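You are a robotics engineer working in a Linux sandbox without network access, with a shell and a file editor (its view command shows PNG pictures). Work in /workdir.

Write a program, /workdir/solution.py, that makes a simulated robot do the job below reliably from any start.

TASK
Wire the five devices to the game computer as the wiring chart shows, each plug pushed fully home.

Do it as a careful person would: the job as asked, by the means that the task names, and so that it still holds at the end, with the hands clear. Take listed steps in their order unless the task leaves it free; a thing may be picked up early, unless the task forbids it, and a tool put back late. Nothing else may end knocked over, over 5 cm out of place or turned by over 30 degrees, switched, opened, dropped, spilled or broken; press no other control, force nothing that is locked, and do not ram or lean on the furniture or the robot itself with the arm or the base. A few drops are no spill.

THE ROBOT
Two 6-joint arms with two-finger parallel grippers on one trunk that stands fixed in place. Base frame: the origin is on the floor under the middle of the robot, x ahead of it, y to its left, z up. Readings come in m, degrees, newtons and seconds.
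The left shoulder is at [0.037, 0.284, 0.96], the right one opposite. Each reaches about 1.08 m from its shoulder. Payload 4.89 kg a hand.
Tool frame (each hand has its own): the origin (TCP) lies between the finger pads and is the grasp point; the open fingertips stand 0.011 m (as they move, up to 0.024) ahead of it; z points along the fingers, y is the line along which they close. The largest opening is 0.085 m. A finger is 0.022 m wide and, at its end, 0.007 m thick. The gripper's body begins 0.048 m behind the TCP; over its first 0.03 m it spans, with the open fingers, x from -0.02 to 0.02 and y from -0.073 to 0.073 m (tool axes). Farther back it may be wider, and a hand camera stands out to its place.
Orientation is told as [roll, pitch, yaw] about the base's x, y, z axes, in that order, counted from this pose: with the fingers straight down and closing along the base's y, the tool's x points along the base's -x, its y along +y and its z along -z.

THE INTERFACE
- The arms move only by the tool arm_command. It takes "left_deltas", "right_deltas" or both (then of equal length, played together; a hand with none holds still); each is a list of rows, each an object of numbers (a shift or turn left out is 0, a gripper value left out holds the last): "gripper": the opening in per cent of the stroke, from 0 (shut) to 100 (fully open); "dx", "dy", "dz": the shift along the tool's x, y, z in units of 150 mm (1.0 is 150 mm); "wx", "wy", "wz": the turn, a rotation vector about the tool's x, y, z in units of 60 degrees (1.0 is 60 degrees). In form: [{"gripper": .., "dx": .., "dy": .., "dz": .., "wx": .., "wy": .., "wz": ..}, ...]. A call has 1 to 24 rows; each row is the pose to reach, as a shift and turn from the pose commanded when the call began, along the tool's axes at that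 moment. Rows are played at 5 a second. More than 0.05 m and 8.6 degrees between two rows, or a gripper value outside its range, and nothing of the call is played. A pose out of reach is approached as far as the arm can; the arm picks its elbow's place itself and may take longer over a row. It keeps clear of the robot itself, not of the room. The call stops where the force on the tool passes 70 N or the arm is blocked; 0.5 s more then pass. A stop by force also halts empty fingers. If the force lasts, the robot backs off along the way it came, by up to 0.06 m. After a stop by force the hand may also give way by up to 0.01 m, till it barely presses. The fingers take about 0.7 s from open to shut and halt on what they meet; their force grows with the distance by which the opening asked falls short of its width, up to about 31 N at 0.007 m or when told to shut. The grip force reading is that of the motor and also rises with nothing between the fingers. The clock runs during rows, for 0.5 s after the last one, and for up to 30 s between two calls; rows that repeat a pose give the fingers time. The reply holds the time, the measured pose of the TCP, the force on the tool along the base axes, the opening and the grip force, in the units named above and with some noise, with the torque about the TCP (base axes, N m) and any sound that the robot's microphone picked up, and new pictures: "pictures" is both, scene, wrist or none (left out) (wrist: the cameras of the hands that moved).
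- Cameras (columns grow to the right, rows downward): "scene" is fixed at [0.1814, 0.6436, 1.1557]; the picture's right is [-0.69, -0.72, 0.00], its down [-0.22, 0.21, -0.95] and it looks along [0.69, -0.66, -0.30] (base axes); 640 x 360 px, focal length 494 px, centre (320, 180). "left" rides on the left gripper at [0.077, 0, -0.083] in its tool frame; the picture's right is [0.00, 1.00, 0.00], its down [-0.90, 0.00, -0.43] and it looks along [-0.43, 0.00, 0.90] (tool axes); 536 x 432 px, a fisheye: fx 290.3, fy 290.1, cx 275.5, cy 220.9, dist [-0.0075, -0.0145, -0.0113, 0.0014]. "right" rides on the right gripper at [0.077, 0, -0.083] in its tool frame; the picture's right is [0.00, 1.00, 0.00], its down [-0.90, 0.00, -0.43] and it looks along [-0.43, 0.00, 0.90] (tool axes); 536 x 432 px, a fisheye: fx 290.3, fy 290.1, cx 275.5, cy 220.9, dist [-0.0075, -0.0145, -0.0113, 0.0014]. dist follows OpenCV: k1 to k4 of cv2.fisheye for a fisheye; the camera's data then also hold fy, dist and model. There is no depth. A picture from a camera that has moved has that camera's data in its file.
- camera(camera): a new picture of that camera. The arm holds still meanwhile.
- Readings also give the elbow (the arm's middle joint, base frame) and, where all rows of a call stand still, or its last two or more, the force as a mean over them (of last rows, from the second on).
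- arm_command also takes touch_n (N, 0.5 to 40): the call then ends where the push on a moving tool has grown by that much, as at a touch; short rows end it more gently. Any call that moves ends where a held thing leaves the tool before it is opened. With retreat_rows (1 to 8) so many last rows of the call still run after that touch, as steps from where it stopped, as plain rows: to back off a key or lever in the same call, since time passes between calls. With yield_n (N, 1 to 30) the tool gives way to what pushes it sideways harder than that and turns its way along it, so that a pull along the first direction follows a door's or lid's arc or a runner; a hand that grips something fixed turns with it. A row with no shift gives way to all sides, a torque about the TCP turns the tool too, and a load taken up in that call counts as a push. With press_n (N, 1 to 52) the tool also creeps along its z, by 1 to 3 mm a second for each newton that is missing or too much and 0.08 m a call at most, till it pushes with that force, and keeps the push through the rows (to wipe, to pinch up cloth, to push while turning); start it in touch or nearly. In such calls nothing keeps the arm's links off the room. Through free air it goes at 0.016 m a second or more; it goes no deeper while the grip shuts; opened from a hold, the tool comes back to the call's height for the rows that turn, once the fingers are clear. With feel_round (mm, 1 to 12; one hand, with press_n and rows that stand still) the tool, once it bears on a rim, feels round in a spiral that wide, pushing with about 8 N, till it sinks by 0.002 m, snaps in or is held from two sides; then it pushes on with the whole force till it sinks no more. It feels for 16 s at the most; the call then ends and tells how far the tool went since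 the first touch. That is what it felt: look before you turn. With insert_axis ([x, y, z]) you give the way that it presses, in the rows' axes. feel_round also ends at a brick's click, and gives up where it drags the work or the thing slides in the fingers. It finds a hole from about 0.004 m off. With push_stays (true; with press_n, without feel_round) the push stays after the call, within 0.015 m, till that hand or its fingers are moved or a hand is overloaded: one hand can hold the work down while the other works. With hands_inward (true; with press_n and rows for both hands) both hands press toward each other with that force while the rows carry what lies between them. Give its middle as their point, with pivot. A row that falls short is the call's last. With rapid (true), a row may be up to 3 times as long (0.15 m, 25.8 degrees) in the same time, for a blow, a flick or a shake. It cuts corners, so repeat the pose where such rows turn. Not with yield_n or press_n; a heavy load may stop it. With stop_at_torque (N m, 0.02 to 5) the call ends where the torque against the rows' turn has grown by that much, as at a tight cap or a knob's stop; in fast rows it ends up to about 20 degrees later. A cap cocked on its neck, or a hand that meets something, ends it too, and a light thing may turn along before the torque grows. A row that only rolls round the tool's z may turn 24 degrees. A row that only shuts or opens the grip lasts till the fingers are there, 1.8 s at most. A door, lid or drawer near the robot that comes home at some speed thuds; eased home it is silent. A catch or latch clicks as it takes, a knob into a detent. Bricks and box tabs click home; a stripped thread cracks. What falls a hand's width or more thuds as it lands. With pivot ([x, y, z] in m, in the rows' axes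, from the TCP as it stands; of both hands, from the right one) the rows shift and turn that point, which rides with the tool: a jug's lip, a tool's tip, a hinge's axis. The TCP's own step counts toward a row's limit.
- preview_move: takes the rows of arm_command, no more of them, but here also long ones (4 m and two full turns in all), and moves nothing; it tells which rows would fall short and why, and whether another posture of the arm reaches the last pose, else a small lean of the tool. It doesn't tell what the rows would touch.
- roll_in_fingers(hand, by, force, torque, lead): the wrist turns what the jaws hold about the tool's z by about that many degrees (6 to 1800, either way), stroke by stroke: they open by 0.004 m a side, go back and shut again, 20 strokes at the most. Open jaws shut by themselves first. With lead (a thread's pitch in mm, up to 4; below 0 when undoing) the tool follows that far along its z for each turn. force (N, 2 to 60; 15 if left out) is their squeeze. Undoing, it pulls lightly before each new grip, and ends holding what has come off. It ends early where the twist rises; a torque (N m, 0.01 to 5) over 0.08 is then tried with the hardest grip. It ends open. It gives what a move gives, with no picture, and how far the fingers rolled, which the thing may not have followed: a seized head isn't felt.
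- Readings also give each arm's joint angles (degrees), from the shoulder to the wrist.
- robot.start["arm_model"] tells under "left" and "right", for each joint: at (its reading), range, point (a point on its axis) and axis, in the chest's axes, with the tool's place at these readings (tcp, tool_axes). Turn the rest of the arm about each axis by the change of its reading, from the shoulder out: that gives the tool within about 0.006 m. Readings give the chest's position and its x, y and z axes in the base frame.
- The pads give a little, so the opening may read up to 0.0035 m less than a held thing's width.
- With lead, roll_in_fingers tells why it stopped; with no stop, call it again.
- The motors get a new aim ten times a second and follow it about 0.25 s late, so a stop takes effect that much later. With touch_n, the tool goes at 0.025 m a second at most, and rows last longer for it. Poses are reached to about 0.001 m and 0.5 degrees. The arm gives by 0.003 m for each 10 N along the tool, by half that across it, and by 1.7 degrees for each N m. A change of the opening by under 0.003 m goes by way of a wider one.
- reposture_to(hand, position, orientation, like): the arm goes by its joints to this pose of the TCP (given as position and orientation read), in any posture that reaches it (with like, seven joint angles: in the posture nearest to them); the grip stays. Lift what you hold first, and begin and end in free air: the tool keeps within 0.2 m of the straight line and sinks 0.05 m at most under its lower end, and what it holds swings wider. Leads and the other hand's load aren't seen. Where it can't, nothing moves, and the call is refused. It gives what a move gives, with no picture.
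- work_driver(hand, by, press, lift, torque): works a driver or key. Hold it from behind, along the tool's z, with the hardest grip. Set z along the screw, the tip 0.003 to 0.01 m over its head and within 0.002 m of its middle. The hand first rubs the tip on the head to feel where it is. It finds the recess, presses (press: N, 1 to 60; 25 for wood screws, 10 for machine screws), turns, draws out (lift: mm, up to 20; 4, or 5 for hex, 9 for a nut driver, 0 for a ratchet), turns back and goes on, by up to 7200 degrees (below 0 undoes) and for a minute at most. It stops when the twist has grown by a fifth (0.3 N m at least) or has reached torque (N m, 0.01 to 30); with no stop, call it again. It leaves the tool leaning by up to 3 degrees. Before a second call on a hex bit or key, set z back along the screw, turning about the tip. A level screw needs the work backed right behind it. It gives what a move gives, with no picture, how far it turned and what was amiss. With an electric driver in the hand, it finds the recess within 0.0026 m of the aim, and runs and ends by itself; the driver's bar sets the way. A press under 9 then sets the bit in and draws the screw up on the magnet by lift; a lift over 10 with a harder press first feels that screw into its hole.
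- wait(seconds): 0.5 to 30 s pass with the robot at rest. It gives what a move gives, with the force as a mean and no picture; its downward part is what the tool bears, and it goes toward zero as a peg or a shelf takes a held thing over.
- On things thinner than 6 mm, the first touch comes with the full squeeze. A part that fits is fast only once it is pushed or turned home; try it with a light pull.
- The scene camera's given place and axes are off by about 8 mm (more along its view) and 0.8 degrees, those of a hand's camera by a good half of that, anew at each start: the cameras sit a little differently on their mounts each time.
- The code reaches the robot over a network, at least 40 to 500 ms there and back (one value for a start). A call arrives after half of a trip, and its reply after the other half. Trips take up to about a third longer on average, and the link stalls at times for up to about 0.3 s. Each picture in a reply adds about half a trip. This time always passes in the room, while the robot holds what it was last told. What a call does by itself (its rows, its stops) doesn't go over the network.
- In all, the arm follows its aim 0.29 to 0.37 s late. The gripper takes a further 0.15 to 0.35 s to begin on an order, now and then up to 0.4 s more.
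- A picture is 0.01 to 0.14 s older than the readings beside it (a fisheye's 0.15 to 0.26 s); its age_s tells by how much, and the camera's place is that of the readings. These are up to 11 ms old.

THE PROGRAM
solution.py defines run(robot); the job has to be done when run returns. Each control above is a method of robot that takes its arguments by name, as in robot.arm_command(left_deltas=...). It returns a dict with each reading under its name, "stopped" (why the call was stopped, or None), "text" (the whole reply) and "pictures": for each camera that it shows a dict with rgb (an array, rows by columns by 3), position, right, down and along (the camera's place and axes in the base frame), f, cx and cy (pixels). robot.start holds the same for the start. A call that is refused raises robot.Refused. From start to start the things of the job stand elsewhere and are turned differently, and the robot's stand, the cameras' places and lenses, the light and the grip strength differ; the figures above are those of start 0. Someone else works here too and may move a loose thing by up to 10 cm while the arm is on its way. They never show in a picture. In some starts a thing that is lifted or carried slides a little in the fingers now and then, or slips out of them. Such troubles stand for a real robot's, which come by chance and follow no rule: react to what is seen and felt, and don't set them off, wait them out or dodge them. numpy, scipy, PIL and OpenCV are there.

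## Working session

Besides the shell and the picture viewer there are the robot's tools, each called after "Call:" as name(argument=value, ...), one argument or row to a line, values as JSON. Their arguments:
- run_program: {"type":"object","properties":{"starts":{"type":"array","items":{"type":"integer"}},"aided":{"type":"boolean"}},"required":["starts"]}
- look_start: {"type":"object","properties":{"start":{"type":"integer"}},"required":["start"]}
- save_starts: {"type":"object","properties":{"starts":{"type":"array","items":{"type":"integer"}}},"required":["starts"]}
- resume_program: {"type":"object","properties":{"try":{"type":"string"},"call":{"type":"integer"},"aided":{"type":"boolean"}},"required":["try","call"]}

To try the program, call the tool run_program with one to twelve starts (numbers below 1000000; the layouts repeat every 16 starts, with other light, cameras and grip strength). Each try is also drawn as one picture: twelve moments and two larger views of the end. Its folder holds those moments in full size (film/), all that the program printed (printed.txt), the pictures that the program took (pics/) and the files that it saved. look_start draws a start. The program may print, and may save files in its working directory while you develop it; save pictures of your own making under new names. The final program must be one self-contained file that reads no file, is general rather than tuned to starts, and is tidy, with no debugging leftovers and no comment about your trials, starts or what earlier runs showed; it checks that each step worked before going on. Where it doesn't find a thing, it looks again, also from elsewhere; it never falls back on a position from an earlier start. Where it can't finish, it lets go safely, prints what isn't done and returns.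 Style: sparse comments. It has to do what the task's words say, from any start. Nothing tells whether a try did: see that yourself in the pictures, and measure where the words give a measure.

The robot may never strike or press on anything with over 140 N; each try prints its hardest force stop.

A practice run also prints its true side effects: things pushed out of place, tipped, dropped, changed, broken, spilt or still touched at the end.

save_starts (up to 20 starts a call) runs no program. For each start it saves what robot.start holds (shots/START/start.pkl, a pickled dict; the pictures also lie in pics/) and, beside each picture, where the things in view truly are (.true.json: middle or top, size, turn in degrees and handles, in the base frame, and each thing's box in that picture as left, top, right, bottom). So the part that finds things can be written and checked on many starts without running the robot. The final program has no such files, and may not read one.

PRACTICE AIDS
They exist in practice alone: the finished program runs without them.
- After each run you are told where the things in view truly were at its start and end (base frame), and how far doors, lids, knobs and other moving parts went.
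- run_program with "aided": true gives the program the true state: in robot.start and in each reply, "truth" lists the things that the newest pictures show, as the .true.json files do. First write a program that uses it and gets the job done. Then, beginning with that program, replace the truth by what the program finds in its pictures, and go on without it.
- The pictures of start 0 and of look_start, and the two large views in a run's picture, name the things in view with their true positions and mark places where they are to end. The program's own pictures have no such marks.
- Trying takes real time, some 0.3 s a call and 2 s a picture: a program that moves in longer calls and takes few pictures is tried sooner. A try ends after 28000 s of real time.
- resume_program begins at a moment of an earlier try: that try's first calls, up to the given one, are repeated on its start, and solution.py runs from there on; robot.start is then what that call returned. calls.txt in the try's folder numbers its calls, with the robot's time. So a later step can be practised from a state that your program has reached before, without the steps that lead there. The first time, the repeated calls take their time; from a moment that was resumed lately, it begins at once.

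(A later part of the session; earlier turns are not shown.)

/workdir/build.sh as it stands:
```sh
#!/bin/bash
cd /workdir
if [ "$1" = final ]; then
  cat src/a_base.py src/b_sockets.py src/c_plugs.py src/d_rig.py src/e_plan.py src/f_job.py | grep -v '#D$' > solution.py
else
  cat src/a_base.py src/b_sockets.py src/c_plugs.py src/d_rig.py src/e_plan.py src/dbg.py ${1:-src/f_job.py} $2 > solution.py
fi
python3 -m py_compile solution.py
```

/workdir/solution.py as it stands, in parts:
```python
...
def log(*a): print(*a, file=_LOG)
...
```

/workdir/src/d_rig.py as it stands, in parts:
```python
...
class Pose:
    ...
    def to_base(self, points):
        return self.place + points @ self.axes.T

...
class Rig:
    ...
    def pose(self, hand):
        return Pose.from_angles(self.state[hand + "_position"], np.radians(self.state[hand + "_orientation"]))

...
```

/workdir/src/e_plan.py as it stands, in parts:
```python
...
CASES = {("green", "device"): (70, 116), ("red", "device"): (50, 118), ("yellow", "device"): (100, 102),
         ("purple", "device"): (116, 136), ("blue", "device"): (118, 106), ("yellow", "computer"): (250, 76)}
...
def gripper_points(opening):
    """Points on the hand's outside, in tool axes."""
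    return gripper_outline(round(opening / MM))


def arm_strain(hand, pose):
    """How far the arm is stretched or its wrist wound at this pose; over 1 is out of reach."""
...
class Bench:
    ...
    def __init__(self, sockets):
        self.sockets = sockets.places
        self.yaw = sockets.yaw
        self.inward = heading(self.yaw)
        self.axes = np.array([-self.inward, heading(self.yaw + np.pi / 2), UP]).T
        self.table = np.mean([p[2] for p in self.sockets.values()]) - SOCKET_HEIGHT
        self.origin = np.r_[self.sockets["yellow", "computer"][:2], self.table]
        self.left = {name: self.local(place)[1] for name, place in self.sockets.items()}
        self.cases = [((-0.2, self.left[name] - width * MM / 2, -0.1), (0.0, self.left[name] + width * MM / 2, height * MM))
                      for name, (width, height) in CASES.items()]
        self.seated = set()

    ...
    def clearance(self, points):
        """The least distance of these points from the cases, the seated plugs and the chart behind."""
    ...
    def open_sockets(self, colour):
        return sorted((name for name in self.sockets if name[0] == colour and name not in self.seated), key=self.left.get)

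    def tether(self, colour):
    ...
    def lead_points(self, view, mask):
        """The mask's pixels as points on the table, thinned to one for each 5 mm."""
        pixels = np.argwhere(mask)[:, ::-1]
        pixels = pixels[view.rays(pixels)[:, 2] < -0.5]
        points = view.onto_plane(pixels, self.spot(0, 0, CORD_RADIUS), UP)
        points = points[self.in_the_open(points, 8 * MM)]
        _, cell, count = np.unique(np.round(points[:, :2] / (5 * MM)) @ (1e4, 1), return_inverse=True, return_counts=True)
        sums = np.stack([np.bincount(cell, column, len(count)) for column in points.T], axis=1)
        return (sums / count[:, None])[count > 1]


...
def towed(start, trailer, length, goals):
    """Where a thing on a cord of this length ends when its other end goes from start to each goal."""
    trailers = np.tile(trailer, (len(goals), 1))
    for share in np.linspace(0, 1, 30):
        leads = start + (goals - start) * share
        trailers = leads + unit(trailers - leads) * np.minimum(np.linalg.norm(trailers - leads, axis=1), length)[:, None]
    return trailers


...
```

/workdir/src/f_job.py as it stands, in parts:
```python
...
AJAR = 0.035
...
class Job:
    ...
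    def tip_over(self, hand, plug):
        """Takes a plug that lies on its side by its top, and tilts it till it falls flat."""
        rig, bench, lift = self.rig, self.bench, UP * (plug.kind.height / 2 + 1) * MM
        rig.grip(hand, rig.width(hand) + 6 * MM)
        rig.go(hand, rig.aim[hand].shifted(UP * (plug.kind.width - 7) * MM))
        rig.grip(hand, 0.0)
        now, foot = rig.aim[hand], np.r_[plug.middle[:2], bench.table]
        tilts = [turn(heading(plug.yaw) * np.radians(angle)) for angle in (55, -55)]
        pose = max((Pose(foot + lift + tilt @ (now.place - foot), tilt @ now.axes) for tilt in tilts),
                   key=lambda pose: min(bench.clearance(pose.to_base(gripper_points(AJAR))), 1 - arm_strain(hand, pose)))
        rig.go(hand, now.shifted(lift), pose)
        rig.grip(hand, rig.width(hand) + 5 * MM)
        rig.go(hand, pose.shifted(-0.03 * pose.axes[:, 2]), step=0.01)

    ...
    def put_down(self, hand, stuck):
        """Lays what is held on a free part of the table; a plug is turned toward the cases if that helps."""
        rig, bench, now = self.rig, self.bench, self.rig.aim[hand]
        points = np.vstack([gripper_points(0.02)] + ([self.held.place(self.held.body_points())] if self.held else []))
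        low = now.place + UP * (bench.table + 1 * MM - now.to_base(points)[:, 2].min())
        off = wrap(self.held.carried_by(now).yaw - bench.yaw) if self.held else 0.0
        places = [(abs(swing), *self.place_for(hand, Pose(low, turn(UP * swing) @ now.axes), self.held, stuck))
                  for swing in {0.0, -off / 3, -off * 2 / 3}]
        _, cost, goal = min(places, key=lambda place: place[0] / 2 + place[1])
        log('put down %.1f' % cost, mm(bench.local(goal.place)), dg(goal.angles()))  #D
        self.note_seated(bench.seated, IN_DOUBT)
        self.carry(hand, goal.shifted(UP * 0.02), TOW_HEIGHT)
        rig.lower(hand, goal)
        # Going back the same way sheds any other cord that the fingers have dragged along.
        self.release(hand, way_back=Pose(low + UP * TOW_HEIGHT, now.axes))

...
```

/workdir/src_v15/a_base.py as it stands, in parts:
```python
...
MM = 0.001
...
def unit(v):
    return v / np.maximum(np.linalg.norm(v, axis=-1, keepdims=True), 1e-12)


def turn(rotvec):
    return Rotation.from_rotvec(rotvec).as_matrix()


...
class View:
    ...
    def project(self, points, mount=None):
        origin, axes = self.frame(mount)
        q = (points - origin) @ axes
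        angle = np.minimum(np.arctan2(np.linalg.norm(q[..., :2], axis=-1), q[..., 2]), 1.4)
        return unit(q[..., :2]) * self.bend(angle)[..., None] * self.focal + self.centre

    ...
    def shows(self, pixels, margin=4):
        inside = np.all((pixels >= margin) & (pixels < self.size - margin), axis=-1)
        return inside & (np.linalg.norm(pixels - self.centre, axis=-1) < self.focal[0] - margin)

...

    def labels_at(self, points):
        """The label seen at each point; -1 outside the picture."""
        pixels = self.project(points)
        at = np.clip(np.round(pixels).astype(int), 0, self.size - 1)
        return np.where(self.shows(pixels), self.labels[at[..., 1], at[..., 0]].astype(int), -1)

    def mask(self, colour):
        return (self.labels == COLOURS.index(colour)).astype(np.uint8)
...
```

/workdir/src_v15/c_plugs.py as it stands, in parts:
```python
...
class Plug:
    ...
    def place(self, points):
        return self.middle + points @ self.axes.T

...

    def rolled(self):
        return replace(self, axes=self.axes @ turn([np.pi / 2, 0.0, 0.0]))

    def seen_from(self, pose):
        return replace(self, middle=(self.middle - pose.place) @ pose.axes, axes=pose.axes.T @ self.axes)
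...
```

```bash
cd /workdir && cat runs/019_start126/printed.txt; grep -E "^(inspect|MISHAP)" runs/019_start126/out.txt; grep -A9 "^PUSH" runs/019_start126/out.txt | sed "s/'insert_axis': \[[^]]*\]//" | cut -c1-150 | sed -n 21,62p; grep -B1 "press_n" runs/019_start126/out.txt | grep -v press_n | grep -o "w [0-9.]*" | tr '\n' ' '
```

```text
inspect {'pd': 0.5, 'gd': -2.0, 'bd': -1.0, 'yd': -0.5, 'pc': 1.0, 'gc': -1.5, 'bc': 0.0, 'yc': -2.0, 'rd': 0.0, 'rc': -0.5}
inspect {'pd': 0.0, 'gd': -2.0, 'bd': -1.0, 'yd': -1.0, 'pc': 0.5, 'gc': -1.5, 'bc': -0.5, 'yc': -2.0, 'rd': 0.0, 'rc': -1.5}
inspect {'pd': -0.5, 'yd': -2.0, 'pc': 0.0, 'yc': -0.5, 'gd': -2.0, 'bd': 0.0, 'gc': -1.5, 'bc': -0.5, 'rd': -0.5, 'rc': 0.0}
inspect {'pd': 0.0, 'gd': -1.5, 'bd': -0.5, 'yd': -0.5, 'pc': -0.5, 'gc': -1.5, 'bc': -1.0, 'yc': -0.5, 'rd': 1.0, 'rc': 0.0}
inspect {'pd': 0.0, 'gd': -1.5, 'bd': -0.5, 'yd': -0.5, 'pc': -1.0, 'gc': -1.5, 'bc': -1.0, 'yc': -1.5, 'rd': 0.0, 'rc': -0.5}
PUSH HOME ('blue', 'computer') -0.5
   call 530.1 right 5 err [0.6, 0.4, -0.1] [-0.3, 0.1, 0.1] F [-0.4, 0.3, 0.1] w 25.5 {}  
   call 530.1 left 5 err [-0.3, 0.4, -0.2] [0.0, 0.0, -0.2] F [0.7, -0.4, -0.1] w 25.9 {}  
   call 531.9 right 5 err [0.5, -0.9, 0.3] [-0.2, 0.1, 0.1] F [-0.2, 0.5, 0.1] w 25.5 {}  
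   call 533.6 right 4 err [0.9, 0.3, 1.8] [-0.2, 0.1, 0.1] F [-0.3, -0.8, -0.1] w 25.5 {}  
   call 535.2 right 3 err [1.1, 0.4, 1.2] [-0.1, -0.3, -0.5] F [-0.7, -1.0, 0.5] w 25.5 {'touch_n': 14}  
   call 536.6 right 1 err [0.9, 0.4, 0.8] [-0.1, -0.2, -0.3] F [0.2, 0.5, 0.3] w 6.7 {}  
   call 539.5 right 10 err [3.8, 1.3, -0.3] [-0.2, 1.6, -0.1] F [-34.8, -4.6, 3.8] w 7.3 {'press_n': 35, }  
   call 541.9 right 1 err [-10.4, -0.4, 0.3] [-0.2, 1.7, -0.1] F [-0.6, 0.1, 0.0] w 22.6 {}  
   call 544.5 right 9 err [1.1, -1.4, 1.5] [-0.1, 0.1, -0.1] F [-0.2, 0.5, -0.1] w 22.6 {}  
PUSH HOME ('purple', 'computer') 0.5
   call 549.6 left 17 err [2.1, 2.1, 2.9] [-0.0, -0.1, 0.1] F [0.9, 0.0, 0.2] w 25.9 {}  
   call 549.6 right 17 err [0.1, 1.0, 1.6] [-0.0, -0.1, 0.1] F [-0.3, 0.3, 0.7] w 26.1 {}  
   call 552.6 left 6 err [1.0, -1.0, 1.9] [-0.0, -0.0, 0.1] F [-0.2, -0.5, -0.6] w 25.9 {}  
   call 554.3 left 4 err [0.3, -1.5, -0.5] [-0.0, -0.1, 0.1] F [-0.4, 0.1, 0.3] w 25.9 {}  
   call 555.9 left 2 err [-0.4, 0.0, 0.8] [-0.0, -0.0, 0.1] F [0.9, 0.2, -0.1] w 25.9 {'touch_n': 14}  
   call 557.5 left 1 err [-0.4, 0.1, 0.6] [0.1, 0.0, 0.2] F [-0.7, 0.3, -0.5] w 6.5 {}  
   call 560.3 left 10 err [4.4, -0.7, -2.0] [0.3, 1.4, 0.1] F [-33.8, 4.0, 1.3] w 7.1 {'press_n': 35, }  
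   call 562.6 left 1 err [-9.9, 0.2, 0.1] [0.3, 1.4, 0.1] F [0.6, 0.0, 1.0] w 27.7 {}  
   call 565.2 left 9 err [1.5, -0.8, 2.6] [-0.1, 0.2, 0.1] F [-0.4, -0.3, -0.8] w 27.7 {}  
PUSH HOME ('yellow', 'computer') -2.0
   call 567.3 left 3 err [0.9, 0.1, 2.2] [-0.1, 0.2, 0.1] F [-0.2, -0.6, 0.4] w 26.2 {}  
   call 567.3 right 3 err [-0.4, -0.6, 0.4] [-0.0, -0.1, 0.1] F [-0.4, 0.6, -0.2] w 26.1 {}  
   call 569.3 left 6 err [1.0, 1.5, 1.4] [-0.1, 0.2, 0.1] F [0.1, -0.1, 0.0] w 26.2 {}  
   call 571.0 left 4 err [1.6, -0.5, 0.8] [0.1, -0.1, 0.2] F [0.8, 0.0, 1.1] w 26.2 {}  
   call 572.7 left 3 err [0.3, 0.1, 1.5] [0.1, -0.1, 0.2] F [0.4, -0.1, -0.3] w 26.2 {'touch_n': 14}  
   call 574.3 left 1 err [0.4, 0.3, 1.2] [0.1, -0.1, 0.1] F [-0.7, 1.2, 0.0] w 7.0 {}  
   call 577.1 left 10 err [3.7, -0.7, -0.6] [0.3, 1.5, 0.1] F [-34.5, 2.6, 2.2] w 7.4 {'press_n': 35, }  
   call 579.3 left 1 err [-10.1, 0.3, 0.1] [0.2, 1.6, 0.1] F [0.0, 0.1, 0.1] w 19.6 {}  
   call 582.0 left 9 err [1.4, 1.2, 1.3] [-0.0, 0.0, 0.0] F [1.3, 0.3, 0.2] w 19.6 {}  
PUSH HOME ('red', 'computer') -1.5
   call 583.8 left 3 err [-0.4, 0.7, -0.6] [-0.1, 0.0, 0.0] F [0.2, 0.5, 0.1] w 26.0 {}  
   call 583.8 right 3 err [-0.3, -0.4, 0.6] [-0.0, -0.1, 0.1] F [0.4, -0.2, -0.4] w 26.1 {}  
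   call 585.6 left 5 err [-0.5, 1.1, 1.0] [-0.0, -0.0, 0.1] F [0.3, -1.2, 0.0] w 26.0 {}  
   call 587.3 left 4 err [0.4, 1.1, 1.9] [-0.0, -0.0, 0.1] F [0.0, -0.6, -0.1] w 26.0 {}  
   call 589.0 left 3 err [1.5, 0.6, 1.9] [-0.0, -0.0, 0.1] F [0.6, 0.2, 0.7] w 26.0 {'touch_n': 14}  
   call 590.6 left 1 err [1.2, 0.5, 1.5] [0.0, 0.1, -0.4] F [0.6, -0.6, 0.5] w 7.2 {}  
   call 593.4 left 10 err [4.5, -0.3, -1.4] [0.2, 1.9, -0.4] F [-32.2, 1.1, 1.3] w 7.8 {'press_n': 35, }  
   call 595.6 left 1 err [-9.5, 0.2, 0.1] [0.2, 1.9, -0.3] F [-0.6, -0.2, 0.0] w 23.9 {}  
   call 598.2 left 9 err [1.3, -0.2, 2.9] [-0.2, 0.2, -0.4] F [-0.2, 0.4, 0.8] w 23.9 {}  
PUSH HOME ('green', 'computer') -1.5
   call 600.3 left 3 err [2.1, -0.1, 0.8] [0.0, -0.3, 0.2] F [0.2, 0.5, -0.4] w 26.0 {}  
w 6.5 w 6.3 w 6.7 w 6.5 w 7.0 w 7.2 w 6.8 w 6.7 w 6.8 w 6.8 w 6.8 w 6.8 w 7.1 w 6.7 w 6.8 w 6.9 w 6.8 w 6.3 w 6.9 w 6.4 
```

```bash
cd /workdir && ./build.sh final && wc -l solution.py && (python3 -m pyflakes solution.py 2>&1 | head); awk 'length>120{print FILENAME":"FNR": "length}' solution.py; grep -nE "log\(|draw\(|mm\(|dg\(|open\(|pickle|imwrite|imread|truth" solution.py; grep -n "#" solution.py; python3 - <<'E'
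import ast,re,collections
src=open('/workdir/solution.py').read(); t=ast.parse(src)
words=collections.Counter(re.findall(r'[A-Za-z_]\w*',src))
names=set()
for n in ast.walk(t):
    if isinstance(n,(ast.FunctionDef,ast.ClassDef)): names.add(n.name)
    if isinstance(n,ast.Name) and isinstance(n.ctx,ast.Store): names.add(n.id)
    if isinstance(n,ast.Attribute) and isinstance(n.ctx,ast.Store): names.add(n.attr)
    if isinstance(n,ast.alias): names.add((n.asname or n.name).split('.')[0])
print('used once:',[n for n in names if words[n]<2])
for f in ast.walk(t):
    if isinstance(f,ast.FunctionDef):
        loads={n.id for n in ast.walk(f) if isinstance(n,ast.Name) and isinstance(n.ctx,ast.Load)}
        st={n.id for n in ast.walk(f) if isinstance(n,ast.Name) and isinstance(n.ctx,ast.Store)}|{a.arg for a in f.args.args}
        u=st-loads-{'_','self'}
        if u: print(f.name,'unused',u)
L=src.split('\n')
for n in t.body:
    if isinstance(n,(ast.FunctionDef,ast.ClassDef)):
        s=min([n.lineno]+[d.lineno for d in n.decorator_list])
        if L[s-2].strip() or L[s-3].strip() or not L[s-4].strip(): print('blank before',n.name,s)
        e=n.end_lineno
        if e+2<len(L) and (L[e].strip() or L[e+1].strip() or not L[e+2].strip()): print('blank after',n.name,e)
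E
tail -c 200 solution.py | cat -A | tail -4
```

```text
1475 solution.py
python3.13: No module named pyflakes
solution.py:758: 124
solution.py:809: 122
solution.py:840: 122
solution.py:1016: 121
solution.py:1312: 121
785:    def in_the_open(self, points, margin=0.0):
820:                 if np.linalg.norm(blob - view.frame()[0]) < 0.5 and self.in_the_open(blob)
839:        points = points[self.in_the_open(points, 8 * MM)]
426:    # Splitting off the background's hue keeps shadows from shifting the edge.
652:            # Rows count from the commanded pose, which is not told; the readings keep our copy true.
709:# Width and height in mm of the case round each socket.
803:        # The wrist gives toward the case as it pushes.
1043:        # On a short piece of cord the plug rides along more than it trails.
1081:# How far a seated plug may seem to stand out before it is pushed home; each push adds as much again.
1144:    # Looking and choosing
1227:    # Moving
1346:        # Going back the same way sheds any other cord that the fingers have dragged along.
1367:            # A plug that binds part-way in straightens once it is let go.
1403:    # The job
used once: ['labels_at', 'rolled']
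put_down unused {'cost'}
blank after Sockets 306
blank after read_plug 561
    for colour, end in sorted(job.undone()):$
        print(f"Not done: the {colour} plug is not known to be home in the {end}.")$
    if not job.undone():$
        print("All ten plugs are home.")$
```

```bash
cd /workdir && python3 - <<'E'
def edit(p,pairs):
    s=open(p).read()
    for a,b in pairs:
        assert s.count(a)==1,(p,a,s.count(a))
        s=s.replace(a,b)
    open(p,'w').write(s)
edit('src/a_base.py',[('''    def labels_at(self, points):
        """The label seen at each point; -1 outside the picture."""
        pixels = self.project(points)
        at = np.clip(np.round(pixels).astype(int), 0, self.size - 1)
        return np.where(self.shows(pixels), self.labels[at[..., 1], at[..., 0]].astype(int), -1)

''','')])
edit('src/c_plugs.py',[('''    def rolled(self):
        return replace(self, axes=self.axes @ turn([np.pi / 2, 0.0, 0.0]))

''','')])
s=open('src/b_sockets.py').read().rstrip('\n')+'\n'; open('src/b_sockets.py','w').write(s)
s='\n\n'+open('src/d_rig.py').read(); open('src/d_rig.py','w').write(s)
edit('src/e_plan.py',[
('''        self.cases = [((-0.2, self.left[name] - width * MM / 2, -0.1), (0.0, self.left[name] + width * MM / 2, height * MM))
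                      for name, (width, height) in CASES.items()]
''','''        self.cases = [((-0.2, self.left[name] - width * MM / 2, -0.1),
                       (0.0, self.left[name] + width * MM / 2, height * MM)) for name, (width, height) in CASES.items()]
'''),
('''        return sorted((name for name in self.sockets if name[0] == colour and name not in self.seated), key=self.left.get)
''','''        return sorted({(colour, "computer"), (colour, "device")} - self.seated, key=self.left.get)
'''),
('''        _, cell, count = np.unique(np.round(points[:, :2] / (5 * MM)) @ (1e4, 1), return_inverse=True, return_counts=True)
''','''        squares = np.round(points[:, :2] / (5 * MM)) @ (1e4, 1)
        _, cell, count = np.unique(squares, return_inverse=True, return_counts=True)
'''),
('''        trailers = leads + unit(trailers - leads) * np.minimum(np.linalg.norm(trailers - leads, axis=1), length)[:, None]
''','''        behind = trailers - leads
        trailers = leads + unit(behind) * np.minimum(np.linalg.norm(behind, axis=1), length)[:, None]
''')])
edit('src/f_job.py',[
('''        pose = max((Pose(foot + lift + tilt @ (now.place - foot), tilt @ now.axes) for tilt in tilts),
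                   key=lambda pose: min(bench.clearance(pose.to_base(gripper_points(AJAR))), 1 - arm_strain(hand, pose)))
''','''        pose = max((Pose(foot + lift + tilt @ (now.place - foot), tilt @ now.axes) for tilt in tilts),
                   key=lambda p: min(bench.clearance(p.to_base(gripper_points(AJAR))), 1 - arm_strain(hand, p)))
'''),
('''        _, cost, goal = min(places, key=lambda place: place[0] / 2 + place[1])
        log('put down %.1f' % cost, ''','''        *_, goal = min(places, key=lambda place: place[0] / 2 + place[1])
        log('put down %.1f' % _[1], ''')])
E
./build.sh final; awk 'length>120{print FILENAME":"FNR": "length}' solution.py; sed -n '296,306p;548,562p' solution.py; sed -n '1070,1470p' solution.py | sed -n '150,400p'
```

```text
        for hand, mount in zip(HANDS, x[:12].reshape(2, 6)):
            self.mounts[hand][:] = mount
        places = x[12:].reshape(-1, 3)
        self.places = dict(zip(names, places))
        self.yaw = -np.arctan(np.polyfit(places[:, 1], places[:, 0], 1)[0])


BOOT = 10 * MM


def ring(x, radius, count=24):
        if max(plug.score for plug in readings) > 0.8:
            break
    return max(readings, key=lambda plug: plug.score)


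CAMERA_PLACE = np.array([0.077, 0.0, -0.083])
CAMERA_LOOK = unit(np.array([-0.4325, 0.0, 0.9016]))
STROKE = 0.085
GIVE_PER_NEWTON = 0.29 * MM


class Mishap(Exception):
    """A step did not go as planned."""



    # Moving

    def reach_over(self, hand, goal, opening):
        """Parks the other hand and comes down to goal from above; returns the view from there."""
        rig, idle = self.rig, HANDS[hand == "left"]
        parked = Pose(self.bench.spot(0.28, 0.45 * SIDES[idle], 0.3), leaning(self.bench.yaw, 0.0))
        rig.follow({hand: rig.route(hand, [self.risen(rig.aim[hand]), self.risen(goal)]),
                    idle: rig.route(idle, [self.risen(rig.aim[idle]), parked])}, opening)
        return rig.go(hand, goal, look=True)

    def hover(self, step):
        """Goes over the grasp and plans it anew from there, as the lead may have been moved."""
        rig, bench, hand = self.rig, self.bench, step.grasp.hand
        view = self.reach_over(hand, step.grasp.pose.shifted(UP * HOVER), max(step.grasp.opening, 0.03))
        for _ in range(4):
            near = [plug for plug in bench.loose_plugs(view, step.plug.colour)
                    if np.linalg.norm(plug.middle - step.plug.middle) < 0.12 and (plug.score > 0.6 or not step.by_cord)]
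            if not near and not step.by_cord:
                raise Mishap("the plug is not where it was seen")
            plug = max(near or [step.plug], key=lambda p: p.score - 3 * np.linalg.norm(p.middle - step.plug.middle))
            if step.by_cord:
                grasp = cord_grasp(bench, view, plug, self.failures[True], [hand])
            else:
                plug = fit_plug([view], plug, lying_prior(bench.table, plug, 2.0), (3, 2, 2))
                grasp = plug_grasp(bench, view, plug, step.socket, [hand])
            if grasp is None:
                raise Mishap("there is no room for the hand")
            step = replace(step, grasp=grasp, plug=plug, stuck=plug if step.by_cord else step.stuck)
            over = grasp.pose.shifted(UP * HOVER)
            if np.linalg.norm(over.place - rig.aim[hand].place) < 0.03:
                return step
            view = rig.go(hand, *way_across(bench, rig.aim[hand], over, gripper_points(0.045)), look=True)
        raise Mishap("the lead does not stay put")

    def close_on(self, grasp):
        """Comes down on the grasp and shuts; returns the tool's pose before the fingers touched."""
        rig, hand = self.rig, grasp.hand
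        way = way_across(self.bench, rig.aim[hand], grasp.pose.shifted(UP * HOVER), gripper_points(grasp.opening))
        rig.go(hand, *way, grasp.pose.shifted(UP * 0.02), opening=grasp.opening, step=0.02)
        if rig.lower(hand, grasp.pose) > 4.5 * MM:
            raise Mishap("a finger came down on something")
        pose = rig.pose(hand)
        rig.grip(hand, 0.0)
        return pose

    def take_cord(self, step):
        self.close_on(step.grasp)
        if not 1.2 * MM < self.rig.width(step.grasp.hand) < 7 * MM:
            raise Mishap("the fingers did not close on one cord")

    def take_plug(self, step):
        """Takes the plug and notes how it sits in the fingers; one that lies on its side is laid flat instead."""
        rig, hand, kind = self.rig, step.grasp.hand, step.plug.kind
        expected = squared(step.plug.seen_from(self.close_on(step.grasp)))
        width = rig.width(hand) / MM
        if not kind.round and abs(width - kind.height) < min(1.5, abs(width - kind.width)):
            self.tip_over(hand, step.plug)
            raise Mishap("the plug lay on its side")
        if abs(width - kind.width) > 2.5:
            raise Mishap("the fingers did not close on the plug alone")
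        view = rig.look(hand)
        self.held = expected
        self.read_held(hand, view, (3.0, 0.7, 0.7), (1.0, 2.0, 1.0), 1.5)
        if likeness(view, self.held.carried_by(rig.pose(hand)))[1] < -0.15:
            self.held = self.held.reversed()

    def read_held(self, hand, view, shift_mm, turn_degrees, fringe):
        """Updates the held plug's pose in the fingers, as far as the picture shows it."""
        if self.rig.width(hand) < (self.held.kind.width - 2.5) * MM:
            raise Mishap("the plug has slipped out of the fingers")
        pose = self.rig.pose(hand)
        expected = self.held.carried_by(pose)
        plug = fit_plug([view], expected, near_prior(expected, shift_mm, turn_degrees, fringe), (12, 7, 5, 3, 2, 2))
        if plug.score > 0.35:
            self.held = plug.seen_from(pose)

    def tip_over(self, hand, plug):
        """Takes a plug that lies on its side by its top, and tilts it till it falls flat."""
        rig, bench, lift = self.rig, self.bench, UP * (plug.kind.height / 2 + 1) * MM
        rig.grip(hand, rig.width(hand) + 6 * MM)
        rig.go(hand, rig.aim[hand].shifted(UP * (plug.kind.width - 7) * MM))
        rig.grip(hand, 0.0)
        now, foot = rig.aim[hand], np.r_[plug.middle[:2], bench.table]
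        tilts = [turn(heading(plug.yaw) * np.radians(angle)) for angle in (55, -55)]
        pose = max((Pose(foot + lift + tilt @ (now.place - foot), tilt @ now.axes) for tilt in tilts),
                   key=lambda p: min(bench.clearance(p.to_base(gripper_points(AJAR))), 1 - arm_strain(hand, p)))
        rig.go(hand, now.shifted(lift), pose)
        rig.grip(hand, rig.width(hand) + 5 * MM)
        rig.go(hand, pose.shifted(-0.03 * pose.axes[:, 2]), step=0.01)

    def carry(self, hand, goal, height, look=False):
        """Lifts what is held, takes it over the table at this height and brings it to goal from above."""
        rig, bench = self.rig, self.bench
        level = bench.table + FINGER_END + height
        start, end = (pose.shifted(UP * max(0.0, level - pose.place[2])) for pose in (rig.aim[hand], goal))
        points = np.vstack([gripper_points(rig.width(hand))] + ([self.held.tip] if self.held else []))
        return rig.go(hand, start, *way_across(bench, start, end, points), goal, look=look, step=0.02)

    def release(self, hand, way_back=None, wider_than=0.0):
        rig = self.rig
        rig.grip(hand, min(max(rig.width(hand), wider_than) + 10 * MM, 0.045))
        self.held = None
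        if way_back:
            self.carry(hand, way_back, TOW_HEIGHT)
        clear = rig.eased(hand).shifted(UP * 0.04 - self.bench.inward * 0.015)
        rig.follow({hand: rig.route(hand, [rig.eased(hand), clear], 0.014) + between(clear, self.risen(clear), 4)})

    def put_down(self, hand, stuck):
        """Lays what is held on a free part of the table; a plug is turned toward the cases if that helps."""
        rig, bench, now = self.rig, self.bench, self.rig.aim[hand]
        points = np.vstack([gripper_points(0.02)] + ([self.held.place(self.held.body_points())] if self.held else []))
        low = now.place + UP * (bench.table + 1 * MM - now.to_base(points)[:, 2].min())
        off = wrap(self.held.carried_by(now).yaw - bench.yaw) if self.held else 0.0
        places = [(abs(swing), *self.place_for(hand, Pose(low, turn(UP * swing) @ now.axes), self.held, stuck))
                  for swing in {0.0, -off / 3, -off * 2 / 3}]
        *_, goal = min(places, key=lambda place: place[0] / 2 + place[1])
        self.note_seated(bench.seated, IN_DOUBT)
        self.carry(hand, goal.shifted(UP * 0.02), TOW_HEIGHT)
        rig.lower(hand, goal)
        # Going back the same way sheds any other cord that the fingers have dragged along.
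        self.release(hand, way_back=Pose(low + UP * TOW_HEIGHT, now.axes))

    def plug_in(self, hand, name):
        """Brings the held plug to its socket and pushes it in until it clicks."""
        rig, bench = self.rig, self.bench

        def depth():
            return (rig.pose(hand).to_base(self.held.tip) - bench.sockets[name]) @ bench.inward

        view = self.carry(hand, bench.before_socket(self.held, name, STAND_OFF), 0.06, look=True)
        for spiral in (3, 5, 8):
            self.read_held(hand, view, (3.0, 0.5, 1.5), (1.0, 5.0, 1.5), 0.2)
            if not bench.can_insert(hand, self.held, name):
                raise Mishap("the plug has turned in the fingers")
            rig.go(hand, bench.before_socket(self.held, name, 4 * MM), step=0.007)
            clicked = rig.press(hand, bench.inward, 20, feel_round=spiral)
            clicked = clicked or (depth() > 2.5 * MM and rig.press(hand, bench.inward, 28))
            if clicked:
                self.note_seated([name], LEEWAY)
                return self.release(hand)
            # A plug that binds part-way in straightens once it is let go.
            if depth() > CAUGHT:
                self.note_seated([name], IN_DOUBT)
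                self.release(hand)
                return self.mend()
            back = rig.eased(hand).shifted(-bench.inward * (max(depth(), 0.0) + 8 * MM))
            view = rig.go(hand, back, bench.before_socket(self.held, name, STAND_OFF), step=0.007, look=True)
        raise Mishap("the plug did not click in")

    def push_home(self, name, out):
        """Pushes a seated plug from behind, with the fingers shut on its boot."""
        rig, bench = self.rig, self.bench
        axes = leaning(bench.yaw, np.radians(15))
        rear = bench.sockets[name] - bench.inward * (KINDS[name[0]].body * MM + max(out, 0.0) + 5 * MM)
        pose = Pose(rear - axes @ (-FINGER_HALF, 0.0, FINGER_END - 7 * MM), axes)
        hand = min(HANDS, key=lambda hand: arm_strain(hand, pose))
        self.reach_over(hand, pose.shifted(UP * HOVER), 0.026)
        try:
            self.close_on(Grasp(hand, pose, 0.026, 0.0))
            rig.press(hand, bench.inward, 35)
            self.note_seated([name], max(self.leeway[name], LEEWAY) + LEEWAY)
        except Mishap as mishap:
            print(f"{name[0]} plug in the {name[1]}: {mishap}")
        self.release(hand, wider_than=(KINDS[name[0]].width - 3) * MM)

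    def let_go(self, hand, stuck=None):
        """Frees the hand after a mishap, without letting anything fall."""
        rig = self.rig
        lifted = rig.pose(hand).place[2] > self.bench.table + FINGER_END + 0.015
        if lifted and (self.held or stuck) and rig.shut[hand] and rig.width(hand) > 1.2 * MM:
            try:
                return self.put_down(hand, stuck)
            except Mishap as mishap:
                print("putting down:", mishap)
        self.release(hand)

    # The job

    def do(self, step):
        hand = step.grasp.hand
        try:
            step = self.hover(step)
            (self.take_cord if step.by_cord else self.take_plug)(step)
            if step.socket and self.bench.can_insert(hand, self.held, step.socket):
                return self.plug_in(hand, step.socket)
            self.put_down(hand, step.stuck)
            self.detours[step.plug.colour] += 1
        except Mishap as mishap:
            print(f"{step.plug.colour} lead: {mishap}")
            self.failures[step.by_cord].append(step.grasp.pose.to_base(FINGERTIP))
            self.let_go(hand, step.stuck)

    def inspect(self):
        """How far each seated plug is seen to stand out; infinite where its socket looks empty."""
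        bench, outs = self.bench, dict.fromkeys(self.bench.seated, np.inf)
        for before, apart in ((0.1, 0.17), (0.12, 0.3)):
            views = self.look_over(before, apart)
            for name in outs:
                view = min(views, key=lambda view: np.linalg.norm(view.frame()[0] - bench.sockets[name]))
                outs[name] = min(outs[name], bench.standing_out(view, name))
            if all(out <= LEEWAY for out in outs.values()):
                break
        return outs

    def mend(self):
        """Reopens empty sockets, and pushes home each plug that stands out or is in doubt."""
        rig, bench = self.rig, self.bench
        if rig.popped:
            self.note_seated(bench.seated, IN_DOUBT)
            rig.popped = False
        outs = self.inspect()
        bench.seated = {name for name, out in outs.items() if out < np.inf}
        self.unchecked = {name for name in bench.seated if outs[name] > self.leeway[name]}
        for name in sorted(self.unchecked, key=bench.left.get):
            self.push_home(name, outs[name])

    def undone(self):
        return (set(self.bench.sockets) - self.bench.seated) | self.unchecked

    def wire(self):
        """Works till every plug is seen to be home, or nothing more can be done."""
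        checks = 0
        for _ in range(MOST_STEPS):
            try:
                if self.rig.popped:
                    self.mend()
                if len(self.bench.seated) < len(self.bench.sockets) and (step := self.next_step()):
                    self.do(step)
                    continue
                checks += 1
                self.mend()
                if not self.undone() or checks >= MOST_CHECKS:
                    return
            except Mishap as mishap:
                print(mishap)


def run(robot):
    rig = Rig(robot)
    try:
        job = Job(rig, find_sockets(rig))
    except Mishap as mishap:
        print("Not done, nothing is wired:", mishap)
        return
    job.wire()
    for colour, end in sorted(job.undone()):
        print(f"Not done: the {colour} plug is not known to be home in the {end}.")
    if not job.undone():
        print("All ten plugs are home.")
```

```bash
cd /workdir && md5sum solution.py && cp solution.py final_v1.py
```

```text
934679751f2f0c9e23fc17bdbe45f64e  solution.py
```

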